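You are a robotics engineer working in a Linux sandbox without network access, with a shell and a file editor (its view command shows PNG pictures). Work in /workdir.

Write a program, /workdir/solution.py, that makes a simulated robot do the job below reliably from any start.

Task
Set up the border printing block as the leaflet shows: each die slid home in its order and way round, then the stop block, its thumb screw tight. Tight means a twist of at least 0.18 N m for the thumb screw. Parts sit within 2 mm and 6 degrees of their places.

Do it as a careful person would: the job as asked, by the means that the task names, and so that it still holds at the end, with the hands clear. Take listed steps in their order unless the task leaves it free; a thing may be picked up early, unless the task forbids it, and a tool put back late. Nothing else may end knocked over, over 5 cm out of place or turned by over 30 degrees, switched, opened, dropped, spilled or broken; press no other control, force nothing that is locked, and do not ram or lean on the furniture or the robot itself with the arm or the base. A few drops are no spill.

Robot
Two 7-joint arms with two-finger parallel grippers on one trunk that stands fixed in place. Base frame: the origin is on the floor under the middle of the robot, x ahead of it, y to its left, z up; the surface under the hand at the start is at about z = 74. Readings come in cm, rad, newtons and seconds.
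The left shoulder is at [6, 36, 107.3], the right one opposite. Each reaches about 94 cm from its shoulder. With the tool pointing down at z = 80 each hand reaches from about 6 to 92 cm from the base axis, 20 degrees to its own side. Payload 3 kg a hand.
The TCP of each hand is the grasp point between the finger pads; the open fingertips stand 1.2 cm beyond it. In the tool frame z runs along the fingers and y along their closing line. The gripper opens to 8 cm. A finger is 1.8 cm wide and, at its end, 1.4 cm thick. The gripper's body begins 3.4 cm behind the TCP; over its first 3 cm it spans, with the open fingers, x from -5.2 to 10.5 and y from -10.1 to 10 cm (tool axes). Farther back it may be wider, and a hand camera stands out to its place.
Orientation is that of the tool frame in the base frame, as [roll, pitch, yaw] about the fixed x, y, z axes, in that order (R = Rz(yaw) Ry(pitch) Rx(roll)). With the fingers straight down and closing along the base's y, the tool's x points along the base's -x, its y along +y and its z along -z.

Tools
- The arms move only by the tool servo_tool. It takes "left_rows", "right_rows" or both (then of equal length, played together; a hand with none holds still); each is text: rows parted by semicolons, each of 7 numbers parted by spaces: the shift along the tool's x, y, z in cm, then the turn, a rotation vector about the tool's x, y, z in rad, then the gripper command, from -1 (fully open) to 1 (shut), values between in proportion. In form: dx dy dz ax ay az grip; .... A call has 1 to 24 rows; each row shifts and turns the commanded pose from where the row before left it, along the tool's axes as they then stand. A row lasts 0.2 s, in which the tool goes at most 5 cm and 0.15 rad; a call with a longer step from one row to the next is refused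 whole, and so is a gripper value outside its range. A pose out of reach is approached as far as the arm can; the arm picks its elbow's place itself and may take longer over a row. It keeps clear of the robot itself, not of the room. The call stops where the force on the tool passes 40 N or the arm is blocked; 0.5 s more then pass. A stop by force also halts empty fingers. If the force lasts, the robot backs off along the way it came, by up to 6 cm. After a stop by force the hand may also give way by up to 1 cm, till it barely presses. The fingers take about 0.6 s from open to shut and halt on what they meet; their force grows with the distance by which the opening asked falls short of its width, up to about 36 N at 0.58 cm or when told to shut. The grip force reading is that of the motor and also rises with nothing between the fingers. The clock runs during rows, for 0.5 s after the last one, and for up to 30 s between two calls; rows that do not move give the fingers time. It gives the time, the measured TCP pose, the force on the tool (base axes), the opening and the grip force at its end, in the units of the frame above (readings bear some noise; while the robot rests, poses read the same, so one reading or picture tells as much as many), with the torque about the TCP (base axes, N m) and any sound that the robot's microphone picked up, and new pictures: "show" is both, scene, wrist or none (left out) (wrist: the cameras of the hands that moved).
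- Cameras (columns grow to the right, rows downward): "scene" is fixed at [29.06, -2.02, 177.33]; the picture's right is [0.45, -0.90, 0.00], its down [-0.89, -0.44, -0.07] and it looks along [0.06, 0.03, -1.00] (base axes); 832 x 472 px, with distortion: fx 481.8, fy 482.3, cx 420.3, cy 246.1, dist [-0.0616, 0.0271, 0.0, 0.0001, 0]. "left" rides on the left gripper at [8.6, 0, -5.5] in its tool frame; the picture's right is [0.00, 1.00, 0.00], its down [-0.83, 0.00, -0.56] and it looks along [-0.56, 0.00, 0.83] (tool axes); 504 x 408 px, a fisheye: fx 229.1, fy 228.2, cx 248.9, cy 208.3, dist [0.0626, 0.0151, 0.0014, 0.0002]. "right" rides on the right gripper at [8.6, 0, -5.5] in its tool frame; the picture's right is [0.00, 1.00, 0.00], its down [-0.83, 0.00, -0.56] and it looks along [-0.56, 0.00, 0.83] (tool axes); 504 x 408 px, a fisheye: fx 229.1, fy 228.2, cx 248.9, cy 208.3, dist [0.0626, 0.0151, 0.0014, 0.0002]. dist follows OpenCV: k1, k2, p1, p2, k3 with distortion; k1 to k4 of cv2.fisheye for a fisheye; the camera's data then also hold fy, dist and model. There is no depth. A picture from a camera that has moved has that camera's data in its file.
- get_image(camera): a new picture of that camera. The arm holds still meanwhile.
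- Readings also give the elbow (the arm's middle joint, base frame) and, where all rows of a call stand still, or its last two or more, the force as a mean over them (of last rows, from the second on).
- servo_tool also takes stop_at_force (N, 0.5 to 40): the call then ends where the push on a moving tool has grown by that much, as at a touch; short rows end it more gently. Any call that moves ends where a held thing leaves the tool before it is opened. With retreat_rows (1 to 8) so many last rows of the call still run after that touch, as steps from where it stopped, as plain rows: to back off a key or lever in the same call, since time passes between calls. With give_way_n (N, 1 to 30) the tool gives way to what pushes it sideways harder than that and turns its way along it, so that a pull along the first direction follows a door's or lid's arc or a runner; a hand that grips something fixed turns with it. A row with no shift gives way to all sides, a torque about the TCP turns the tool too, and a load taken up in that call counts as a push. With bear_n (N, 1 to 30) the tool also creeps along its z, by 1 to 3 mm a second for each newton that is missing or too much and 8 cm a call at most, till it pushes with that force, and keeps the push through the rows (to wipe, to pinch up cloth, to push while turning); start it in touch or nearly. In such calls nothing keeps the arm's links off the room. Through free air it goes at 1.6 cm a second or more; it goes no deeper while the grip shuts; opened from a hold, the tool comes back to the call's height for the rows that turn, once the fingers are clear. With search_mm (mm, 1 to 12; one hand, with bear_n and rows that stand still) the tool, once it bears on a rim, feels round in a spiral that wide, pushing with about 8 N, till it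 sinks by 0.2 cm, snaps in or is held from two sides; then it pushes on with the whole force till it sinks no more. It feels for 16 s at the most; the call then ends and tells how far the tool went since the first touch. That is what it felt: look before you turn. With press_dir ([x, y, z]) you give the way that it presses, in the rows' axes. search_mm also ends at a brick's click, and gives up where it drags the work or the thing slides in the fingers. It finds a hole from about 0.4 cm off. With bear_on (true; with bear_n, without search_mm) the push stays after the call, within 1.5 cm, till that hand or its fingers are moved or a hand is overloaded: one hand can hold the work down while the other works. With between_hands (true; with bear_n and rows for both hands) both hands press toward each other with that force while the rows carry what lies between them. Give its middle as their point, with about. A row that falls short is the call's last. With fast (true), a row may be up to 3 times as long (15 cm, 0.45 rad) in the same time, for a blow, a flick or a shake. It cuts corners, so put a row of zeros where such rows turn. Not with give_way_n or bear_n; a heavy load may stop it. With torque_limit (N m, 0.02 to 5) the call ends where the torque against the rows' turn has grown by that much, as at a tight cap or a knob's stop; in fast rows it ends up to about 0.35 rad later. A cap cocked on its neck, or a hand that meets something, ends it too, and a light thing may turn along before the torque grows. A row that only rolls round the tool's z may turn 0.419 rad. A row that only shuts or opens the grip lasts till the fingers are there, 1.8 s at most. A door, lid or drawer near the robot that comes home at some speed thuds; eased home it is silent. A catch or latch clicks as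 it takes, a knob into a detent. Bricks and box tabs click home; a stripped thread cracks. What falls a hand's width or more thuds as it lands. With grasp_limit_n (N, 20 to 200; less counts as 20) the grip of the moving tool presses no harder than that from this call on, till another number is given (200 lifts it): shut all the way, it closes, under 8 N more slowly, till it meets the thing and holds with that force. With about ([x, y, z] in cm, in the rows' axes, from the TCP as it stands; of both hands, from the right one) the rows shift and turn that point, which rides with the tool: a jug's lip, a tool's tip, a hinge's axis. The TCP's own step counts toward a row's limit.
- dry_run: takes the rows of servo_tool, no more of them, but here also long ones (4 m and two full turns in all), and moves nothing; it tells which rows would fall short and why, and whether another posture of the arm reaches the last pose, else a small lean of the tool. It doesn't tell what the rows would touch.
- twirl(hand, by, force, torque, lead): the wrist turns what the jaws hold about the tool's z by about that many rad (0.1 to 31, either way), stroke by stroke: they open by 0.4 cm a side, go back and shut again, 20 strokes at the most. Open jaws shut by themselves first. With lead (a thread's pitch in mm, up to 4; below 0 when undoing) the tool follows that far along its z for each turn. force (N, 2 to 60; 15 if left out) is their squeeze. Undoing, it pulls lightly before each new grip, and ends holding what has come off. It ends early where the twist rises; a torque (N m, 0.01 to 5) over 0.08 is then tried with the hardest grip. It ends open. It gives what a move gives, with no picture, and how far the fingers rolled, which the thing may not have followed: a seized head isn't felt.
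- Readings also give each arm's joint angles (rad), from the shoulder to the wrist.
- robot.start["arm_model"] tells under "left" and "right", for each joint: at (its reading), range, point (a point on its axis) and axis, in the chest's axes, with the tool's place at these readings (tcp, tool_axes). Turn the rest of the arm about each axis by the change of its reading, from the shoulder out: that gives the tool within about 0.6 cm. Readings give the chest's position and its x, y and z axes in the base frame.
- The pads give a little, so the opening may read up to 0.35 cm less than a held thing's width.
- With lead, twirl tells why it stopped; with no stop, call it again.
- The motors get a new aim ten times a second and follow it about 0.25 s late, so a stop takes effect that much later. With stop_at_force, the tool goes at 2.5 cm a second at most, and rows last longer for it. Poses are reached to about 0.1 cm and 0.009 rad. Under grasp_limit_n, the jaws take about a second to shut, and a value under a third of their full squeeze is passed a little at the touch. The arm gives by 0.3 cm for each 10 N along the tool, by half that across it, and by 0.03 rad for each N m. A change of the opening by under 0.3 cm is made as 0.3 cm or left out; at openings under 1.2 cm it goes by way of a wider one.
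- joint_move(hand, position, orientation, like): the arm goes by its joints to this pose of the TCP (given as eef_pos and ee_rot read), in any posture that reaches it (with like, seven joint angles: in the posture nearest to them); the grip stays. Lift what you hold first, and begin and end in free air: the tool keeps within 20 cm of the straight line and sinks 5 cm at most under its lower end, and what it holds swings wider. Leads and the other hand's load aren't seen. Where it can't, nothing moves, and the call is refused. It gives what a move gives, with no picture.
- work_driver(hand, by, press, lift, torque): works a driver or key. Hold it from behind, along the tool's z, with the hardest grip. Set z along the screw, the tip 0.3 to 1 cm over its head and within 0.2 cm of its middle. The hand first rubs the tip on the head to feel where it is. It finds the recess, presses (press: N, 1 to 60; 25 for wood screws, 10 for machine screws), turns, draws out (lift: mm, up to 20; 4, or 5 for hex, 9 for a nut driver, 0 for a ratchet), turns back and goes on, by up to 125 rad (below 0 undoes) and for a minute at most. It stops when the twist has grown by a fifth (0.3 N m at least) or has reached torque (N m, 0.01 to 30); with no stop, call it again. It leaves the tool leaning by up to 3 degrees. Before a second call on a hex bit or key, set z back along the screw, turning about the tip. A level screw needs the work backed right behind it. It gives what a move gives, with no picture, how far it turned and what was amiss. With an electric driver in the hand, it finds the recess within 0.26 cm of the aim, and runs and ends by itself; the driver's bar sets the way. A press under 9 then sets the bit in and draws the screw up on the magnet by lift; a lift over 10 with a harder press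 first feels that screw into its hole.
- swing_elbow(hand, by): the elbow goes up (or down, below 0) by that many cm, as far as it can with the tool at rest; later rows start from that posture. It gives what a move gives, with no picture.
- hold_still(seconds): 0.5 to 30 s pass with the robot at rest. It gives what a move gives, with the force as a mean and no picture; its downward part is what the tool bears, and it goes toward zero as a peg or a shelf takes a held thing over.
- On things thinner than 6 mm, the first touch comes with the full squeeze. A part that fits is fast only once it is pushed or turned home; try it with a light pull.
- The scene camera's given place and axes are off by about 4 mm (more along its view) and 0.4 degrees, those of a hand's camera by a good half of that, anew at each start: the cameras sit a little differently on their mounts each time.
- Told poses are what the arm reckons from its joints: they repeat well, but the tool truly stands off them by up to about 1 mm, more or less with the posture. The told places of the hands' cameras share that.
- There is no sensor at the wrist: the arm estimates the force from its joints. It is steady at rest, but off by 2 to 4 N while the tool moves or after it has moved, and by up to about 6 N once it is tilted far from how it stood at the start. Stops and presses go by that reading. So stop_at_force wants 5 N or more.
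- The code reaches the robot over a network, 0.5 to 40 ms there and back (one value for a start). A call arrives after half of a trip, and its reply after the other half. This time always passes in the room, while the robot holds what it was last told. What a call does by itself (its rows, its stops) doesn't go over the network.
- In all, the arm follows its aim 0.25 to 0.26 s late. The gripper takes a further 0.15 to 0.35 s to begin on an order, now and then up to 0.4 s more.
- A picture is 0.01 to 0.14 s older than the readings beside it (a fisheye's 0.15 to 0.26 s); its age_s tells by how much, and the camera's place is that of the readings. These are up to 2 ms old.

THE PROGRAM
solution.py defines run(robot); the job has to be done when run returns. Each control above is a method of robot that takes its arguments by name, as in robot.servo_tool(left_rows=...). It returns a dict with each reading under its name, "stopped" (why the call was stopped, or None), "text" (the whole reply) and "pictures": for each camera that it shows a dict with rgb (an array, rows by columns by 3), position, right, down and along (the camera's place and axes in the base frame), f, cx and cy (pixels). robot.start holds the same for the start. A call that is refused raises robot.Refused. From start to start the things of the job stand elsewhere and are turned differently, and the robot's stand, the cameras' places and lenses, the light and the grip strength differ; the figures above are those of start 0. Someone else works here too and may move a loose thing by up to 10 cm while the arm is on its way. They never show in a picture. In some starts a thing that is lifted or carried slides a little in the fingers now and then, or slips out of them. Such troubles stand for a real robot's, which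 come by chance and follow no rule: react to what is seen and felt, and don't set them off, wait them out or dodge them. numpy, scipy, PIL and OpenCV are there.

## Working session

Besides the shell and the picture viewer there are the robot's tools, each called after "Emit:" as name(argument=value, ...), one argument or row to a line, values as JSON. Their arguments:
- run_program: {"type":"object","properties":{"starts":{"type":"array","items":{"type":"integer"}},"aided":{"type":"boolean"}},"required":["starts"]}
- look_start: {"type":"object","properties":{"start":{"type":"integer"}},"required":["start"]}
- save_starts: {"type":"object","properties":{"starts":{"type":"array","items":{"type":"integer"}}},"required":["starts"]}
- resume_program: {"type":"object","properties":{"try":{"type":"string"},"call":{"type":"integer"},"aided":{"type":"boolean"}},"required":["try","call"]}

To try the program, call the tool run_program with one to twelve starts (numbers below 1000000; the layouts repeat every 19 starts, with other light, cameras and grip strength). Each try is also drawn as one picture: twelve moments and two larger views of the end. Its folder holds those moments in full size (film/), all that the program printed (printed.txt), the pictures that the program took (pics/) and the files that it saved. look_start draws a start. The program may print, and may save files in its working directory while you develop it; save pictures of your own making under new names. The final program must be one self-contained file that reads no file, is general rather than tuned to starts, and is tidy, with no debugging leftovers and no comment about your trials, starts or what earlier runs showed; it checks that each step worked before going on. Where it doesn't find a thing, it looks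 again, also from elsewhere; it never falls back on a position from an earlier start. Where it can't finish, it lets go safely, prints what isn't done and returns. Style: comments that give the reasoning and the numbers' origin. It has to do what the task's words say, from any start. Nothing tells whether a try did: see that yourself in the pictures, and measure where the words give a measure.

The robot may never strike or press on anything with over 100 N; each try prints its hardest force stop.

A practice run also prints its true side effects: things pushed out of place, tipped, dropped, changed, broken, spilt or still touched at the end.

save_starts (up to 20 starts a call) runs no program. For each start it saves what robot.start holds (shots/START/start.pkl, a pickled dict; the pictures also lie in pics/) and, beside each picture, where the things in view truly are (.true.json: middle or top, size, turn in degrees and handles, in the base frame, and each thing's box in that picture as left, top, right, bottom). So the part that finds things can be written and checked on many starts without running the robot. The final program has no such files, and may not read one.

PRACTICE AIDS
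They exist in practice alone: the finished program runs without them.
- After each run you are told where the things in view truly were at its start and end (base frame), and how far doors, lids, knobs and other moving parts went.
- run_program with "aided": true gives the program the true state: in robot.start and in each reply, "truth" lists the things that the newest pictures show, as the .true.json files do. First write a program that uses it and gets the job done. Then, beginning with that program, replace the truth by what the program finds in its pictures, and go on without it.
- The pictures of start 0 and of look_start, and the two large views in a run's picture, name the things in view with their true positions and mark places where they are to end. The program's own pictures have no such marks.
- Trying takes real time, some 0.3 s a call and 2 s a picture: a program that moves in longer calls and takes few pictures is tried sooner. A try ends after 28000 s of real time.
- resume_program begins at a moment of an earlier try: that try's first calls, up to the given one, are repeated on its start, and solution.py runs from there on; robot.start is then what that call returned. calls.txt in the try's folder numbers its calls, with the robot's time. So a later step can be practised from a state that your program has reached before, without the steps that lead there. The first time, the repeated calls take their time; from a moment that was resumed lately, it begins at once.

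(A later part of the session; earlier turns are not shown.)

View /workdir/dev/m102.png

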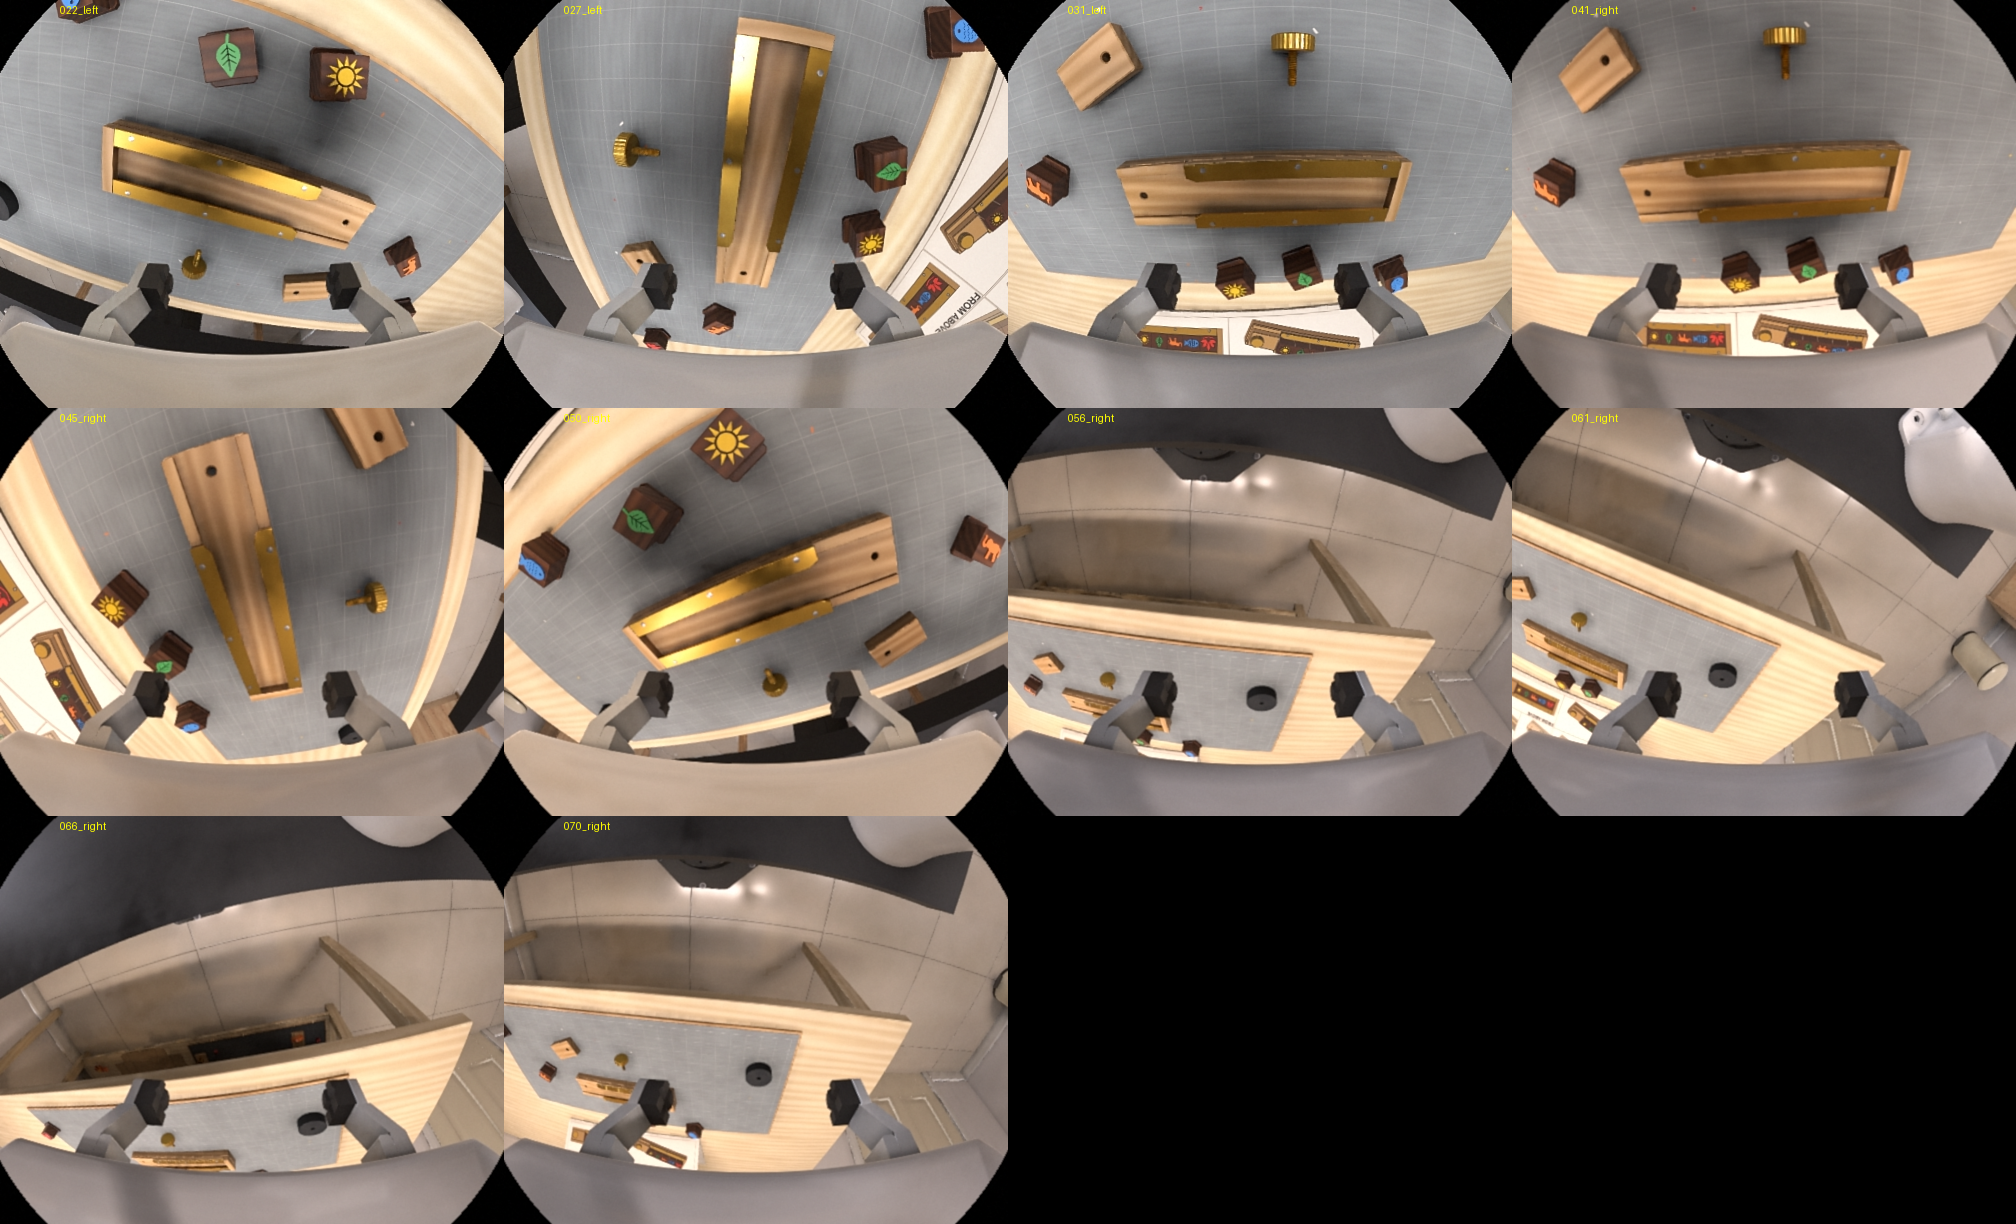

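```bash
cd /workdir; cat dev/p2_vision.py | sed -n 1,470p
```

```text
# --------------------------------------------------------------------------------------------------
# Pictures
# --------------------------------------------------------------------------------------------------

TABLE_Z = 74.0                          # from the task
MAT_Z = TABLE_Z + MAT_THICKNESS

# A colour is taken as (lightness, red - green, yellow - blue) of its logarithm, with the grey mat as
# zero, which takes out exposure and cast. Mean and spread of each material, measured on pictures.
TO_COLOUR = np.float32([[1 / 3, 1 / 3, 1 / 3], [1, -1, 0], [0.5, 0.5, -1]])
COLOURS = np.float32([
    [[-0.45, 0.90, 0.56], [0.40, 0.20, 0.15]],      # lotus
    [[-0.15, -0.38, -0.55], [0.35, 0.14, 0.18]],    # fish
    [[-0.22, 0.53, 0.74], [0.35, 0.09, 0.18]],      # elephant
    [[-0.30, -0.42, 0.23], [0.35, 0.18, 0.10]],     # leaf
    [[-0.22, 0.23, 1.05], [0.40, 0.07, 0.32]],      # sun
    [[-1.05, 0.32, 0.34], [0.40, 0.12, 0.16]],      # dark wood
    [[-0.12, 0.23, 0.43], [0.33, 0.04, 0.09]],      # light wood
    [[-0.35, 0.25, 0.88], [0.50, 0.08, 0.26]],      # brass
    [[0.35, 0.13, 0.55], [0.20, 0.06, 0.14]],       # glare on brass
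    [[-1.00, 0.01, -0.01], [0.30, 0.04, 0.05]],     # black
    [[0.45, 0.04, 0.09], [0.25, 0.03, 0.05]],       # paper
    [[-0.08, 0.00, 0.00], [0.25, 0.035, 0.055]],    # mat
    [[0.22, 0.12, 0.25], [0.22, 0.03, 0.055]],      # table
    [[-0.60, 0.28, 0.49], [0.30, 0.035, 0.06]],     # light wood in the hand's shade
    [[-0.48, 0.28, 0.28], [0.17, 0.045, 0.07]]])    # dark wood with the sheen of the lamps


class View:
    """One picture of a hand's camera, with what is needed to compare shapes with it."""

    def __init__(self, picture, hand, grippers, mounts, things):
        self.hand, self.mounts = hand, mounts
        self.grippers = grippers    # (shape, pose) of both hands
        self.things = things        # name: pose of all that is known, kept up to date by the caller
        self.rgb = np.asarray(picture["rgb"], np.float32)
        u, _, vt = np.linalg.svd(np.array([picture[k] for k in ("right", "down", "along")], float).T)
        self.told = Pose(picture["position"], u @ vt)
        self.focal = np.array([picture["f"], picture["fy"]])
        self.centre = np.array([picture["cx"], picture["cy"]])
        self.lens = np.r_[np.asarray(picture["dist"], float)[::-1], 1]
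        self._covered = {}

    def forget(self):
        """Drops what was worked out before the mat or the camera's seat was known."""
        self._covered = {}
        for name in ("rays", "usable", "colour", "evidence"):
            self.__dict__.pop(name, None)

    @property
    def camera(self):
        return self.told.nudged(self.mounts[self.hand])

    def pixels(self, q):
        """Pixels of points given in the camera's frame, by OpenCV's fisheye model."""
        r = np.hypot(q[..., 0], q[..., 1]) + 1e-6
        theta = np.arctan2(r, q[..., 2])
        scale = theta * np.polyval(self.lens, theta * theta) / r
        return q[..., :2] * scale[..., None] * self.focal + self.centre

    def rays(self):
        """Direction (base axes) of every second pixel."""
        h, w = self.rgb.shape[:2]
        xy = (np.stack(np.meshgrid(np.arange(0, w, 2), np.arange(0, h, 2)), -1) + 0.5 - self.centre) / self.focal
        r, grid = np.linalg.norm(xy, axis=-1) + 1e-9, np.linspace(0, 1.6, 200)
        theta = np.interp(r, grid * np.polyval(self.lens, grid * grid), grid)
        return np.dstack([xy * (np.sin(theta) / r)[..., None], np.cos(theta)]) @ self.camera.R.T

    def enlarged(self, small):
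        return cv2.resize(np.float32(small), self.rgb.shape[1::-1], interpolation=cv2.INTER_LINEAR)

    def in_lens(self):
        """The fisheye's picture ends 268 pixels from its middle."""
        inside = np.zeros(self.rgb.shape[:2], np.uint8)
        cv2.circle(inside, tuple(int(c) for c in self.centre), 266, 1, -1)
        return cv2.erode(inside, np.ones((5, 5)), borderValue=0) > 0

    def covered_by(self, shape, pose):
        """The pixels in which a shape appears."""
        if self._covered.get(shape, (None,))[0] is not pose:
            eye, rays = pose.inv()(self.camera.p), self.rays @ pose.R
            axis = unit(shape.middle - eye)
            cone = (unit(shape.edge - eye) @ axis).min()
            near = rays @ axis > (cone - 0.01 if cone > 0.1 else -1)
            near[near] = shape.hides(eye + 300 * rays[near], eye)
            self._covered[shape] = pose, self.enlarged(near) > 0.2
        return self._covered[shape][1]

    def others(self, shape):
        return [(SHAPES[n], pose) for n, pose in self.things.items() if n != "mat" and SHAPES[n] is not shape]

    def telling(self, shape):
        """The pixels whose colour says something about this shape: not those of known look-alikes."""
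        mask = self.usable
        for other, pose in self.others(shape):
            if other.material != LIGHT_WOOD or shape.material == LIGHT_WOOD:
                mask = mask & ~self.covered_by(other, pose)
            elif other is SHAPES["holder"] and shape.material == BRASS:
                mask = mask & ~self.covered_by(LIPS, pose)
        return mask

    def usable(self):
        return self.in_lens & ~np.any([self.covered_by(*gripper) for gripper in self.grippers], 0)

    def colour(self):
        """The colours with the light taken out; mat and table serve as grey cards, place by place."""
        raw = np.log(cv2.GaussianBlur(self.rgb, (0, 0), 0.6) + 4) @ TO_COLOUR.T
        small = raw[::2, ::2]
        ground = self.camera.p + self.rays * ((MAT_Z - self.camera.p[2]) / np.minimum(self.rays[..., 2:], -0.01))
        known = self.usable[::2, ::2]
        if "mat" not in self.things:       # until the mat is found, the bluer pixels are taken for it
            known = known & (np.linalg.norm(ground[..., :2] - (52, 0), axis=-1) < 45)
            on_mat = small[..., 2] < np.percentile(small[known, 2], [12, 88]).mean()
        else:
            out = (np.abs(self.things["mat"].inv()(ground)[..., :2]) - (MAT_LENGTH / 2, MAT_WIDTH / 2)).max(-1)
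            on_mat = out < 0
            known = known & ((out < -1) | ((out > 1.5) & (out < 4.5)))
        light = small - np.where(on_mat[..., None], np.float32(0), np.float32([0.29, 0.115, 0.24]))
        typical = np.median(light[known if known.sum() > 50 else self.usable[::2, ::2]], 0)
        light -= typical
        plain = np.float32(known & (np.abs(light) < (0.6, 0.06, 0.12)).all(-1))
        local = cv2.GaussianBlur(light * plain[..., None], (0, 0), 12)
        local /= cv2.GaussianBlur(plain, (0, 0), 12)[..., None] + 0.03
        return raw - typical - self.enlarged(local)

    def evidence(self):
        """For each material and pixel: 1 if it surely is that material, -1 if surely not, 0 if unseen."""
        z = (self.colour[None] - COLOURS[:, None, None, 0]) / COLOURS[:, None, None, 1]
        # Heavy tails (Student's t), since glare, shade and blur throw single pixels far off.
        likely = -5.5 * np.log1p((z * z).sum(-1) / 8) - np.log(COLOURS[:, 1].prod(1))[:, None, None]

        def odds(own, alike=()):
            rivals = [j for j in range(SHADE) if j not in own and j not in alike]
            return np.tanh((likely[list(own)].max(0) - likely[rivals].max(0)) / 2)

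        # Sheen and shade blur the materials within a family, so such a mix-up counts as half right.
        motifs, dark, light, brass = range(len(DIES)), (DARK_WOOD, SHEEN), (LIGHT_WOOD, SHADE), (BRASS, GLARE)
        of_die, of_warm = odds([*motifs, *dark], brass), odds([*light, *brass], motifs)
        out = [(odds(own, brass) + of_die) / 2 for own in (*zip(motifs), dark)]
        out += [(odds(own, motifs) + of_warm) / 2 for own in (light, brass, brass)]
        out += [odds([k]) for k in (BLACK, PAPER, MAT, TABLE)]
        out[BRASS][np.median(self.rgb, -1) > 245] = 0       # glare that the camera clips has no colour left
        return np.array(out) * self.usable

    def colours_at(self, points):
        uv = np.float32(self.pixels(self.camera.inv()(points)))
        return cv2.remap(self.colour, uv[None, :, 0], uv[None, :, 1], cv2.INTER_LINEAR)[0]

    def sample(self, uv):
        uv = np.float32(uv)
        return cv2.remap(self.rgb, uv[..., 0], uv[..., 1], cv2.INTER_CUBIC)

    def edges(self, shape, pose):
        """The shape's edge points that this picture shows, and their directions (base frame)."""
        camera = self.camera
        eye = pose.inv()(camera.p)
        a, b = (((eye - shape.edge) * side).sum(1) > 0 for side in (shape.side1, shape.side2))
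        i = np.flatnonzero(np.where(shape.smooth, a != b, a | b))
        i = i[~shape.hides(shape.edge[i], eye)]
        points = pose(shape.edge[i])
        ok = self.shows(points, shape)
        return points[ok], shape.tangent[i[ok]] @ pose.R.T

    def shows(self, points, own):
        """Which of these points of the shape own lie in the picture with nothing else in front."""
        camera = self.camera
        u, v = self.pixels(camera.inv()(points)).round().astype(int).T
        ok = self.in_lens[v.clip(0, self.rgb.shape[0] - 1), u.clip(0, self.rgb.shape[1] - 1)]
        for shape, pose in self.grippers + self.others(own):
            back = pose.inv()
            ok &= ~shape.hides(back(points), back(camera.p))
        return ok

    def find_edges(self, uv, normal, reach):
        """Looks across each predicted edge for the colour step: its offset (pixels) and its height."""
        steps = np.arange(-reach - 1, reach + 1.01, 0.5)
        across = uv[:, None] + steps[:, None] * normal[:, None]
        along = normal[:, None, ::-1] * (-1, 1)
        profile = sum(self.sample(across + s * along) for s in (-1, 0, 1)) / 3
        g = np.linalg.norm(profile[:, 2:] - profile[:, :-2], axis=2)
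        peak = (g[:, 1:-1] >= g[:, 2:]) & (g[:, 1:-1] > g[:, :-2])
        merit = np.where(peak, g[:, 1:-1] * np.exp(-(steps[2:-2] / reach) ** 2), 0)
        j, rows = merit.argmax(1) + 1, np.arange(len(uv))
        a, b, c = g[rows, j - 1], g[rows, j], g[rows, j + 1]
        offset = steps[j + 1] + 0.5 * np.clip(0.5 * (a - c) / (a - 2 * b + c - 1e-9), -0.5, 0.5)
        return offset, np.where(merit.max(1) > 0, b, 0)

    def edge_errors(self, shape, pose, reach):
        """For each visible edge point: the point, pixels per cm across the edge, offset and trust."""
        points, tangents = self.edges(shape, pose)
        if len(points) < 8:
            return np.zeros((0, 3)), np.zeros((0, 3)), np.zeros(0), np.zeros(0)
        back = self.camera.inv()
        uv = self.pixels(back(points))
        J = np.stack([self.pixels(back(points + 0.01 * e)) - uv for e in np.eye(3)], -1) / 0.01
        normal = unit(np.einsum("nij,nj->ni", J, tangents))[:, ::-1] * (-1, 1)
        offset, height = self.find_edges(uv, normal, reach)
        trust = (height > 3) * (height / (height + 12)) ** 2 / (1 + (offset / (0.35 * reach)) ** 2)
        return points, np.einsum("ni,nij->nj", normal, J), offset, trust


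def colour_match(views, shape, places, turns, samples=None):
    """Lays the shape over the pictures in many poses at once.

    Gives for each pose the pixels that bear it out less those that speak against it, and all its pixels.
    """
    face, normal, area, paint = (a[:samples] for a in (shape.face, shape.normal, shape.area, shape.paint))
    net, total = np.zeros((2, len(places)))
    for view in views:
        camera, (h, w) = view.camera, view.usable.shape
        usable = view.telling(shape)
        for i in range(0, len(places), 2000):
            part = slice(i, i + 2000)
            M = np.float32(turns[part].transpose(0, 2, 1) @ camera.R)
            q = np.float32(face) @ M + np.float32(camera.inv()(places[part]))[:, None]
            facing = -(np.float32(normal) @ M * q).sum(-1).clip(None, 0)
            uv = view.pixels(q) + 0.5
            u, v = uv[..., 0].clip(0, w - 1).astype(int), uv[..., 1].clip(0, h - 1).astype(int)
            size = area * facing / (q * q).sum(-1) ** 1.5 * usable[v, u]
            if len(places) == 1:        # for many poses it would take too long to ask what stands in front
                size *= view.shows(Pose(places[0], turns[0])(face), shape)
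            net[part] += (size * view.evidence[paint, v, u]).sum(1)
            total[part] += size.sum(1)
    return net, total


def align(views, shape, pose, spread, rounds=5, axes=np.eye(3)):
    """Improves a rough pose by colours alone: tries poses around it and closes in on the best.

    spread: how far it may be off along and about the given axes (cm, rad).
    """
    def poses(x):
        turns = Rotation.from_rotvec(x[:, 3:] @ axes.T).as_matrix() @ pose.R
        return pose(shape.middle) + x[:, :3] @ axes.T - turns @ shape.middle, turns

    rng = np.random.default_rng(1)
    mean, spread = np.zeros(6), np.array(spread, float)
    for _ in range(rounds):
        x = mean + spread * rng.normal(size=(160, 6))
        x[0] = mean
        net, _ = colour_match(views, shape, *poses(x), 400)
        if np.ptp(net) == 0:
            break
        best = x[np.argsort(-net)[:14]]
        mean, spread = best.mean(0), 0.7 * best.std(0) + 0.3 * spread
    return Pose(*(a[0] for a in poses(mean[None])))


# How far a pose may be off along and about the base's axes (cm, rad).
FREE = (1, 1, 1, 0.3, 0.3, 0.3)
FLAT = (1, 1, 0.02, 0.002, 0.002, 0.3)
LEANING = (1, 1, 0.05, 0.3, 0.3, 0.3)


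def fit_edges(views, shape, start, sigmas, axes=np.eye(3), calibrate=False):
    """Improves a pose by least squares on the edges, with a reach that shrinks from 5 pixels.

    sigmas: how far start may be off along and about the given axes. Each picture may be off by a little
    too, as the arm's told poses are. With calibrate, the camera's seat on the hand is found as well (the
    task gives about 2.5 mm and 0.25 degrees for it).
    """
    def pose():
        return Pose(start.p + axes @ x[0, :3], Rotation.from_rotvec(axes @ x[0, 3:]).as_matrix() @ start.R)

    hand, mounts = views[0].hand, views[0].mounts
    sigma = np.concatenate([sigmas, [0.25] * 3 + [0.004] * 3] + [[0.04] * 3 + [0.001] * 3] * len(views))
    x = np.zeros((2 + len(views), 6))       # the shape, the camera's seat, and each picture
    x[1] = mounts[hand]
    for reach in (5, 4, 3, 2, 2, 1.5):
        H, b = np.diag(sigma ** -2), -x.ravel() * sigma ** -2
        for i, view in enumerate(views):
            told = view.told
            view.told = told.nudged(x[2 + i])
            camera = view.camera
            points, G, offset, trust = view.edge_errors(shape, pose(), reach)
            view.told = told
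            A = np.zeros((len(points), len(x), 6))
            A[:, 0] = np.c_[G @ axes, np.cross(points - pose().p, G) @ axes]
            A[:, 2 + i] = -np.c_[G @ camera.R, np.cross(points - camera.p, G) @ camera.R]
            A[:, 1] = A[:, 2 + i] * calibrate
            A, weight = A.reshape(len(points), x.size), trust / 0.6 ** 2        # edges to 0.6 pixels
            H += A.T @ (A * weight[:, None])
            b += A.T @ (weight * offset)
        x += np.linalg.solve(H, b).reshape(x.shape)
        if calibrate:
            mounts[hand] = x[1].copy()
    return pose()


def edge_match(views, shape, pose):
    """The share of the shape's visible edges that the pictures show where they should be."""
    trust = np.concatenate([view.edge_errors(shape, pose, 2.5)[3] for view in views])
    return trust.sum() / (len(trust) + 10)


def colour_share(views, shape, pose):
    """How well the colours bear out a pose, -1 to 1; 0.4 where look-alikes cover it all."""
    net, total = colour_match(views, shape, pose.p[None], pose.R[None])
    return (net[0] + 0.4 * 5e-4) / (total[0] + 5e-4)


# --------------------------------------------------------------------------------------------------
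# Finding things
# --------------------------------------------------------------------------------------------------

def ground_height(mat, points):
    on_mat = (np.abs(mat.inv()(points)[..., :2]) < (MAT_LENGTH / 2, MAT_WIDTH / 2)).all(-1)
    return np.where(on_mat, MAT_Z, TABLE_Z)


def standing(shape, place, R):
    """The pose in which the shape, turned by R, stands with its middle over this point of the ground."""
    return Pose(place - [*(R @ shape.middle)[:2], (shape.edge @ R[2]).min()], R)


def scan(views, shape, places, turns, samples):
    """Colour match, -1 to 1, of the shape standing at each place in each orientation."""
    offsets = np.array([standing(shape, np.zeros(3), R).p for R in turns])
    origins, R = (places[:, None] + offsets).reshape(-1, 3), np.tile(turns, (len(places), 1, 1))
    net, total = colour_match(views, shape, origins, R, samples)
    doubt = 0.15 * total.max() + 1e-9       # a place that is hardly seen earns no credit
    return ((net - 0.5 * doubt) / (total + doubt)).reshape(len(places), len(turns))


def grid(x0, x1, y0, y1, step, z):
    x, y = np.meshgrid(np.arange(x0, x1, step), np.arange(y0, y1, step), indexing="ij")
    return np.dstack([x, y, np.full_like(x, z, dtype=float)])


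def peaks(score, count, apart):
    """Flat indices of the highest local maxima of a score over a grid."""
    i = np.flatnonzero((score == ndimage.maximum_filter(score, apart)) & (score > -0.45))
    return i[np.argsort(-score.ravel()[i])][:count]


def find_upright(views, name, area, z, yaws, step):
    """Finds a large thing that stands flat at height z within area (x0, x1, y0, y1)."""
    shape = SHAPES[name]
    places = grid(*area, step, z)
    turns = np.array([turn(EZ, yaw) for yaw in yaws])
    score = scan(views, shape, places.reshape(-1, 3), turns, 150)
    found = []
    for i in peaks(score.max(1).reshape(places.shape[:2]), 2, 5):
        for R in turns[np.argsort(-score[i])[:3]]:
            pose = standing(shape, places.reshape(-1, 3)[i], R)
            pose = align(views, shape, pose, (step, step, 0, 0, 0, 0.1), 7)
            found.append((colour_match(views, shape, pose.p[None], pose.R[None])[0][0], pose))
    if not found:
        return None
    return fit_edges(views, shape, best_of(found)[1], FLAT)


def postures(name):
    """The ways a loose part can lie, as turns from upright; the usual one comes first."""
    if name == "screw":     # on the rim of its head, on its head, on its tip, or on both rim and tip
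        return [turn(EY, 90), turn(EY, 180), np.eye(3), turn(EY, 65)]
    if name == "stop":
        return [np.eye(3), turn(EX, 90), turn(EY, 90), turn(EX, -90), turn(EY, -90), turn(EX, 180)]
    # On a long side a die rests on the rim of its foot, which tips it by 13 degrees.
    return [np.eye(3), turn(EY, 90), turn(EY, -90), turn(EX, 103), turn(EX, -103), turn(EY, 180)]


TOP_GRID = grid(-1.45, 1.5, -1.25, 1.3, 0.1, DIE_HEIGHT + 0.07).reshape(-1, 3)
MOTIF_MASKS = {name: in_motif(name, TOP_GRID[:, :2]) for name in DIES}


def motif_correlation(name, colours, seen, hue):
    """Correlation of colours sampled on TOP_GRID with the motif on dark wood. hue: how much of it is left."""
    weights = (0.5, 1, 1)       # lightness varies most with the light
    contrast = (COLOURS[DIES.index(name), 0] - COLOURS[DARK_WOOD, 0]) * (1, hue, hue)
    a, b = ((c - c.mean(0)) * weights for c in (colours[seen], MOTIF_MASKS[name][seen, None] * contrast))
    return (a * b).sum() / np.sqrt(((a * a).sum() + 0.005 * len(a)) * (b * b).sum() + 1e-9)


def motif_match(views, name, pose, motif, hue=1):
    """How clearly a die's top shows a motif this way round; nearer pictures count for more."""
    points, total, weight = pose(TOP_GRID), 0, 1e-9
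    for view in views:
        to_eye = view.camera.p - points.mean(0)
        seen = view.shows(points, SHAPES[name])
        if seen.mean() > 0.5 and angle(to_eye, pose.R[:, 2]) < 75:
            w = seen.mean() * (to_eye @ pose.R[:, 2]) / np.linalg.norm(to_eye) ** 3
            total += w * motif_correlation(motif, view.colours_at(points), seen, hue)
            weight += w
    return total / weight


def merit(views, name, pose):
    """How well a pose explains the pictures, by colours, edges and, for a die, the motif."""
    value = 0.6 * colour_share(views, SHAPES[name], pose) + edge_match(views, SHAPES[name], pose)
    return value + (0.5 * motif_match(views, name, pose, name) if name in DIES else 0)


def best_of(fits):
    return max(fits, key=lambda fit: fit[0])


def levelled(name, pose, mat, eye=None):
    """The part laid on the mat or the table in the posture nearest to this pose.

    One picture tells little of the distance, so with an eye the part stays on that line of sight.
    """
    shape, middle = SHAPES[name], pose(SHAPES[name].middle)
    if name == "screw":     # any roll is the same
        pose = pose @ Pose(R=turn(EZ, heading(pose.R[2]) + 180))
    R = toward(pose.R @ max((way[2] for way in postures(name)), key=lambda up: up @ pose.R[2]), EZ) @ pose.R
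    for _ in range(2):
        points = standing(shape, middle, R)(shape.edge)
        ground = np.median(ground_height(mat, points[points[:, 2] < points[:, 2].min() + 0.1]))
        level = standing(shape, np.r_[middle[:2], ground], R)
        if eye is not None:
            middle = at_height(eye, middle, level(shape.middle)[2])
    return standing(shape, np.r_[middle[:2], ground], R)


def at_height(eye, point, z):
    """Where the line of sight through a point has the height z."""
    return eye + (point - eye) * (eye[2] - z) / max(eye[2] - point[2], 1)


def gaps(name, pose, things):
    """How far a part in this pose is above the ground, and how far from the nearest other thing."""
    points = pose(SHAPES[name].edge)
    others = [SHAPES[n].distance(other.inv()(points)).min()
              for n, other in things.items() if n not in (name, "mat")]
    return (points[:, 2] - ground_height(things["mat"], points)).min(), min(others, default=np.inf)


def top_height(things, points):
    """Height of the highest known thing under each point: what a part that fell there would rest on."""
    top = ground_height(things["mat"], points)
    for name, pose in things.items():
        if name not in ("mat", "leaflet"):
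            near = np.linalg.norm(points[..., :2] - pose.p[:2], axis=-1) < SHAPES[name].high[0] + 2
            for z in np.arange(MAT_Z + 0.1, MAT_Z + 6, 0.2):
                probe = pose.inv()(points[near] * (1, 1, 0) + z * EZ)
                top[near] = np.maximum(top[near], (z + 0.1) * (SHAPES[name].distance(probe) < 0))
    return top


def find_part(views, name, area, things, any_posture=False):
    """Searches an area for a loose part, among the other things. Gives candidates as (merit, pose)."""
    shape = SHAPES[name]
    ways = postures(name) if any_posture else postures(name)[:1 + (name == "screw")]
    places = grid(*area, 0.7, 0)
    places[..., 2] = top_height(things, places)
    rough = np.array([turn(EZ, yaw) @ ways[0] for yaw in (0, 90)])
    score = scan(views, shape, places.reshape(-1, 3), rough, 100).max(1).reshape(places.shape[:2])
    turns = np.array([turn(EZ, yaw) @ way for way in ways for yaw in range(0, 360, 15)])
    starts = []
    for place in places.reshape(-1, 3)[peaks(score, 7, 7)]:
        around = place + grid(-0.5, 0.6, -0.5, 0.6, 0.5, 0).reshape(-1, 3)
        net = scan(views, shape, around, turns, 300).reshape(len(around), len(ways), -1)
        for w, way in enumerate(net.transpose(1, 0, 2)):
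            i, j = np.unravel_index(way.argmax(), way.shape)
            starts.append((way[i, j], standing(shape, around[i], turns[w * way.shape[1] + j])))
    starts.sort(key=lambda s: -s[0])
    found = []
    for rank, (share, pose) in enumerate(starts[:8]):
        # Colours alone may rank a look-alike first, so the lower ranks get a turn while nothing fits.
        favoured = rank < (6 if any_posture else 3) and share > starts[0][0] - 0.3
        if favoured or not believable(views, name, best_of(found)[1]):
            found.append(refine(views, name, pose, things))
```

```bash
cd /workdir; cat dev/lab.py; echo ----; cat dev/t16.py; echo ---; cat dev/tail.py; sed -n 1,140p dev/p1_shapes.py
```

```text
"""Offline helpers: rebuild logged views, draw overlays."""
import os; os.environ['OMP_NUM_THREADS']='1'
import pickle, glob
exec(''.join(open('/workdir/dev/%s.py' % n).read() for n in ('p0_head','p1_shapes','p2_vision','p3_motion','p4_job')))
_C={}
def log(run):
    if run not in _C:
        d=run if os.path.isdir(run) else '/workdir/runs/'+run
        _C[run]=pickle.load(open(d+'/views.pkl','rb'))
    return _C[run]
def V(run,i,things=None,mounts=None):
    e=log(run)[i]
    rgb=cv2.imdecode(e['rgb'],1)
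    p,R=e['told']
    pic=dict(rgb=rgb,position=p,right=R[:,0],down=R[:,1],along=R[:,2],f=e['focal'][0],fy=e['focal'][1],cx=e['centre'][0],cy=e['centre'][1],dist=e['lens'][:-1][::-1])
    th=things if things is not None else {n:Pose(*a) for n,a in e['things'].items()}
    v=View(pic,e['hand'],[(hand_shape(round(float(w),1)),Pose(p,R)) for p,R,w in e['tools']],mounts if mounts is not None else dict(log(run)[-1]['mounts']),th)
    v.e=e
    return v
NM={'stop block':'stop','thumb screw':'screw','die holder':'holder','screw rest':'rest','grey project board':'mat','printing block leaflet':'leaflet'}
def ps(p): return '%s %s' % (np.round(p.p,2).tolist(), np.round(Rotation.from_matrix(p.R).as_euler('ZYX', degrees=True), 1).tolist())
def draw(v,items=(),at=None,r=70,k=3,label=''):
    im=cv2.resize(np.uint8(v.rgb),None,fx=k,fy=k,interpolation=cv2.INTER_CUBIC)
    cols=[(0,255,0),(255,0,255),(0,255,255),(255,255,0),(255,0,0)]
    for j,(n,pose) in enumerate(items):
        pts,_=v.edges(SHAPES[n],pose)
        for u in (v.pixels(v.camera.inv()(pts))+0.5)*k-0.5:
            cv2.circle(im,tuple(int(round(c)) for c in u),1,cols[j%5],-1)
    if at is not None:
        u=v.pixels(v.camera.inv()(np.array([at],float)))[0]
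        im=cv2.getRectSubPix(im,(2*r*k,2*r*k),(float(u[0]*k),float(u[1]*k)))
    cv2.putText(im,label,(4,16),0,0.5,(255,255,255),1)
    return im
def sheet(ims,path='/tmp/o.png',cols=3):
    h=max(i.shape[0] for i in ims); w=max(i.shape[1] for i in ims)
    ims=[cv2.copyMakeBorder(i,0,h-i.shape[0],0,w-i.shape[1],0) for i in ims]
    while len(ims)%cols: ims.append(np.zeros_like(ims[0]))
    cv2.imwrite(path,np.vstack([np.hstack(ims[i:i+cols]) for i in range(0,len(ims),cols)])[...,::-1])
class FakeRobot:
    Refused=RuntimeError
    def __init__(s,e):
        s.start={}
        for h,(p,R,w) in zip(('left','right'),e['tools']):
            s.start.update({h+'_eef_pos':p,h+'_ee_rot':Rotation.from_matrix(R).as_euler('xyz'),h+'_width':w,h+'_joint angles':[0]*7})
    def dry_run(s,**k): return {}
def job(run,i):
    v=V(run,i); j=Job(FakeRobot(v.e)); j.things=v.things; j.mounts=v.mounts
    for slot,name in enumerate(DIES): j.places[name]=Pose((END_WALL+(slot+0.5)*DIE_LENGTH,0,FLOOR))
    j.places["stop"] = Pose((STOP_PLACE, 0, FLOOR + STOP_HEIGHT / 2)); j.places["screw"] = Pose((HOLE, 0, SCREW_SEAT))
    j.park=lambda arm:None
    return j,v
def err(v,name,p): return np.round(p(SHAPES[name].middle*(name!='screw'))-v.e['truth'][name]['centre'],2).tolist(), round(angle(p.R[:,2],EZ)), v.e['truth'][name]['tilt']
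----
"""check_all on logged end views"""
import sys,time
exec(open('/workdir/dev/lab.py').read())
for d in sorted(glob.glob('/workdir/runs/02[4-9]_start*'))[int(sys.argv[1])::2]:
    try: L=log(d)
    except Exception: continue
    n=len(L)
    if 'Not in' in open(d+'/dev.txt').read(): continue
    j,_=job(d,n-2); vs=[V(d,i,j.things) for i in (n-2,n-1)]; it=iter(vs)
    j.look_at=lambda *a:next(it); j.tight=True; t=time.time()
    j.check_all()
    print(d[-11:],j.undone(),'max',max(np.abs(j.misfit(m)[0]).max() for m in PARTS[:6] if m in j.things).round(2),'screw',j.misfit('screw')[0].round(2) if 'screw' in j.things else None,'merits',[round(float(resting_merit(vs,m,j.things[m])),2) for m in PARTS[4:] if m in j.things],'%.0fs'%(time.time()-t),flush=True)
    _C.clear()
---


# ---- development hooks ----
import pickle, sys, traceback, time
_lastq = {}; _LOG = []; _T = {}; _clock = [0]; _out = open('dev.txt', 'w'); _ncall = [0]
_NM = {'stop block':'stop','thumb screw':'screw','die holder':'holder','screw rest':'rest','grey project board':'mat','printing block leaflet':'leaflet'}
def dbg(*a):
    print('[%d %.0f]' % (_ncall[0], _clock[0]), *a, file=_out, flush=True)
def _f(v, n=2): return np.round(v, n).tolist()
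def _ps(p): return '%s %s' % (_f(p.p), _f(Rotation.from_matrix(p.R).as_euler('ZYX', degrees=True), 1))
class _R:
    def __init__(s, r): s.r = r; s.start = r.start; s.Refused = r.Refused
    def __getattr__(s, n):
        f = getattr(s.r, n)
        def g(**k):
            o = f(**k); _ncall[0] += 1
            if o.get('clock') is not None: _clock[0] = o['clock']
            for h in ('left', 'right'):
                q = o.get(h + '_joint angles')
                if q and (max(abs(q[0]), abs(q[2])) > 1.7 or n == 'joint_move' and k['hand'] == h) and n != 'get_image' and _ncall[0] - _lastq.get(h, -99) > 8: dbg('JOINTS', n, h, q); _lastq[h] = _ncall[0]
            if n == 'joint_move': dbg('joint_move', k['hand'], _f(k['like']))
            for t in o.get('truth', []) or []: _T[_NM.get(t['name'], t['name'].split()[0])] = t
            if o.get('stopped'): dbg('STOPPED', n, o['stopped'][:90], [v for k, v in o.items() if 'ft_force' in k or 'width' in k])
            if 'sound' in o.get('text', '') or 'heard' in o.get('text', ''): dbg('SOUND', [l for l in o['text'].split('\n') if 'sound' in l or 'heard' in l])
            if n == 'dry_run' and 'fall short' in str([k for k, v in o.items() if v]): dbg('dry', o['text'][:160])
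            if n == 'twirl': _lastq['tw'] = _ncall[0], k['hand']
            if n == 'servo_tool' and 0 < _ncall[0] - _lastq.get('tw', (-99,))[0] < 8 and _lastq['tw'][1] + '_rows' in k:
                h = _lastq['tw'][1]; dbg('TORQUE', o[h + '_torque'], 'w', o[h + '_width'], 'yaw', o[h + '_ee_rot'][2], 'rows', k[h + '_rows'].count(';') + 1)
            if n == 'twirl': dbg(n, o.get('fingers rolled'), o[k['hand'] + '_eef_pos'])
            return o
        return g
def _wrap(cls, name, after=None):
    f = getattr(cls, name)
    def g(self, *a, **k):
        t = time.process_time(); r = f(self, *a, **k)
        dbg(name, after(self, r, *a, **k) if after else '', '(%.1fs)' % (time.process_time() - t))
        return r
    setattr(cls, name, g)
def _err(s, n):
    if n not in s.things: return n + ' unknown'
    p = s.things[n]; o = '%s %s' % (n, _ps(p))
    if n in _T:
        c = p(SHAPES[n].middle * (n != 'screw')); o += ' ERR %s yaw %s tilt %s' % (_f(c - _T[n]['centre']), _T[n]['yaw'], _T[n]['tilt'])
    return o
_look = Workplace.look
def look(self, arm):
    v = _look(self, arm)
    _LOG.append(dict(call=_ncall[0], hand=arm.name, rgb=cv2.imencode('.png', np.uint8(v.rgb), [16, 1])[1], told=(v.told.p, v.told.R), focal=v.focal, centre=v.centre, lens=v.lens,
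                     tools=[(a.tool.p, a.tool.R, a.width) for a in self.arms], mounts={k: m.copy() for k, m in self.mounts.items()},
                     things={n: (p.p, p.R) for n, p in self.things.items()}, truth=dict(_T), holds=arm.holds, by=sys._getframe(1).f_code.co_name + '<' + sys._getframe(2).f_code.co_name))
    v.index = len(_LOG) - 1
    return v
Workplace.look = look
_wrap(Bench, 'calibrate', lambda s, r, arm: _f(s.mounts[arm.name], 3))
_wrap(Bench, 'track_holder', lambda s, r, views, *a, **k: 'v%d ' % views[0].index + _err(s, 'holder') + ' c %.2f e %.2f' % (colour_share(views, SHAPES['holder'], r), edge_match(views, SHAPES['holder'], r)))
_wrap(Bench, 'spot', lambda s, r, n, views, *a: 'v%d ' % views[0].index + _err(s, n) + (' %.2f' % merit(views, n, s.things[n]) if r else ''))
_wrap(Bench, 'track', lambda s, r, n, views, *a: 'v%d %s ' % (views[-1].index, r) + _err(s, n) + (' %.2f' % merit(views[-1:], n, s.things[n]) if n in s.things else ''))
_wrap(Handler, 'plan', lambda s, r, n, *a: r and '%s %s direct %s cost %.1f open %.1f tool %s' % (n, r.arm.name, r.later is not None, r.cost, r.opening, _ps(r.part @ r.grasp.tool)))
_wrap(Handler, 'grip', lambda s, r, arm, n, g: '%s %.2f at %s' % (n, arm.width, _f(arm.tool.p)))
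_wrap(Handler, 'check_grasp', lambda s, r, arm, *a: 'v%d %s m %.2f e %.2f ' % (r[-1].index, _ps(arm.grasp), merit(r, arm.holds, s.things[arm.holds]), edge_match(r, SHAPES[arm.holds], s.things[arm.holds])) + arm.holds + ' ERR' + _err(s, arm.holds).partition('ERR')[2])
_wrap(Job, 'check_all', lambda s, r: ' '.join('%s %s %.1f' % (n, _f(s.misfit(n)[0]), s.misfit(n)[1]) for n in s.places if n in s.things))
_wrap(Handler, 'put_down'); _wrap(Handler, 'shove', lambda s, r, n: _err(s, n)); _wrap(Bench, 'search'); _wrap(Job, 'recover'); _wrap(Job, 'hand_over'); _wrap(Job, 'hold_holder'); _wrap(Job, 'insert_screw', lambda s, r, a: _err(s, 'screw'))
_wrap(Job, 'inspect', lambda s, r, n, *a: n in s.things and '%s %s %.1f' % (n, _f(s.misfit(n)[0]), s.misfit(n)[1]))
_print = print
def print(*a, **k):
    if 'file' not in k:
        dbg('PRINT', *a)
        if sys.exc_info()[0] not in (None, Mishap): dbg('BUG', traceback.format_exc()[-900:])
    _print(*a, **k)
_run = run
def run(robot):
    try:
        _run(_R(robot))
    except Exception:
        print(traceback.format_exc()[-900:])
    finally:
        pickle.dump(_LOG, open('views.pkl', 'wb')); print('clock', _clock[0], 'calls', _ncall[0], 'views', len(_LOG))

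# --------------------------------------------------------------------------------------------------
# Small geometry
# --------------------------------------------------------------------------------------------------

EX, EY, EZ = np.eye(3)
DOWN = np.diag([-1.0, 1.0, -1.0])       # fingers straight down, closing along the base's y


def unit(v):
    return v / (np.linalg.norm(v, axis=-1, keepdims=True) + 1e-12)


def turn(axis, degrees):
    return Rotation.from_rotvec(np.asarray(axis, float) * np.radians(degrees)).as_matrix()


def rotvec(R):
    return Rotation.from_matrix(R).as_rotvec()


def heading(v):
    """Direction of a vector seen from above, in degrees."""
    return np.degrees(np.arctan2(v[1], v[0]))


def angle(a, b):
    return np.degrees(np.arccos(np.clip(unit(a) @ unit(b), -1, 1)))


def toward(a, b):
    """The shortest turn that takes the direction a to b."""
    return turn(unit(np.cross(a, b)), angle(a, b))


def tool_axes(closing, approach):
    return np.column_stack([np.cross(closing, approach), closing, approach])


class Pose:
    """A place and an orientation. a @ b chains poses; a(points) maps points out of the frame a."""

    def __init__(self, p=(0, 0, 0), R=np.eye(3)):
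        self.p, self.R = np.array(p, float), np.array(R, float)

    def __matmul__(self, other):
        return Pose(self(other.p), self.R @ other.R)

    def __call__(self, points):
        return np.asarray(points, float) @ self.R.T + self.p

    def inv(self):
        return Pose(-self.p @ self.R, self.R.T)

    def moved(self, shift):
        """Shifted along the base's axes."""
        return Pose(self.p + shift, self.R)

    def nudged(self, twist):
        """Shifted and turned (cm, rad) along its own axes."""
        return self @ Pose(twist[:3], Rotation.from_rotvec(twist[3:]).as_matrix())


# --------------------------------------------------------------------------------------------------
# Shapes. The sizes are measured on close pictures of the kit, to about 0.3 mm.
# --------------------------------------------------------------------------------------------------

class Shape:
    """A union of upright prisms, with points sampled on its edges and on its faces."""

    def __init__(self, spacing):
        self.spacing = spacing
        self.solids, self._edges, self._faces = [], [], []
        self.seen = slice(None)     # the solids that can block a view

    def line(self, a, b, side1=EZ, side2=EZ, smooth=False):
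        """An edge between faces with these normals; a smooth one shows only as a silhouette."""
        a, b = np.array(a, float), np.array(b, float)
        n = max(1, round(np.linalg.norm(b - a) / self.spacing))
        for t in (np.arange(n) + 0.5) / n:
            self._edges.append([*(a + (b - a) * t), *unit(b - a), *side1, *side2, smooth])

    def outline(self, xy, z, normal=EZ):
        for a, b in zip(xy, np.roll(xy, -1, 0)):
            self.line([*a, z], [*b, z], normal, normal)

    def prism(self, xy, z0, z1, paint, smooth=False, base=True):
        """xy runs anticlockwise. base is False where the prism grows out of another without a seam."""
        xy = np.array(xy, float)
        step = np.roll(xy, -1, 0) - xy
        normals = unit(np.c_[step[:, 1], -step[:, 0], np.zeros(len(xy))])
        offsets = (normals[:, :2] * xy).sum(1)
        self.solids.append((np.vstack([normals, EZ, -EZ]), np.r_[offsets, z1, -z0]))

        def cells(lo, hi):
            n = max(1, round((hi - lo) / self.spacing))
            return lo + (np.arange(n) + 0.5) * (hi - lo) / n, (hi - lo) / n

        zs, dz = cells(z0, z1)
        for a, d, n, n_next in zip(xy, step, normals, np.roll(normals, -1, 0)):
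            self.line([*a, z1], [*(a + d), z1], n, EZ)
            if base:
                self.line([*a, z0], [*(a + d), z0], n, -EZ)
            self.line([*(a + d), z0], [*(a + d), z1], n, n_next, smooth)
            ss, ds = cells(0, np.linalg.norm(d))
            self._faces += [[*(a + unit(d) * s), z, *n, ds * dz, paint] for s in ss for z in zs]
        (xs, dx), (ys, dy) = (cells(lo, hi) for lo, hi in zip(xy.min(0), xy.max(0)))
        for q in itertools.product(xs, ys):
            if (normals[:, :2] @ q < offsets).all():
                self._faces += [[*q, z1, *EZ, dx * dy, paint], [*q, z0, *-EZ, dx * dy, paint]]

    def box(self, x0, x1, y0, y1, z0, z1, paint, base=True):
        y0, y1 = sorted((y0, y1))
        self.prism([(x0, y0), (x1, y0), (x1, y1), (x0, y1)], z0, z1, paint, base=base)

    def patch(self, points, paint, normal=EZ):
        """Level points that only tell what colour to expect there."""
        self._faces += [[*q, *normal, self.spacing ** 2, paint] for q in points]

    def finish(self, R=np.eye(3)):
        """Turns the samples into arrays, and the whole shape by R."""
        e, f = np.array(self._edges), np.array(self._faces)
        f = f[self.distance(f[:, :3] + 0.03 * f[:, 3:6]) > 0]       # drop faces that lie inside
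        f = f[np.random.default_rng(0).permutation(len(f))]         # so any first few are a fair sample
        self.solids = [(normals @ R.T, offsets) for normals, offsets in self.solids]
        self.edge, self.tangent, self.side1, self.side2 = (e[:, i:i + 3] @ R.T for i in (0, 3, 6, 9))
        self.smooth = e[:, 12] > 0
        self.face, self.normal = f[:, :3] @ R.T, f[:, 3:6] @ R.T
        self.area, self.paint = f[:, 6], f[:, 7].astype(int)
        self.low, self.high = self.edge.min(0), self.edge.max(0)
        self.middle = (self.low + self.high) / 2
        self.material = np.bincount(self.paint).argmax()
        return self

    def distance(self, points):
        """Distance of points from the shape, below 0 inside; near corners it errs on the short side."""
        return np.min([(points @ normals.T - offsets).max(-1) for normals, offsets in self.solids], 0)

    def hides(self, points, eye):
        """Which of the points the shape hides from the eye (all in the shape's frame)."""
```

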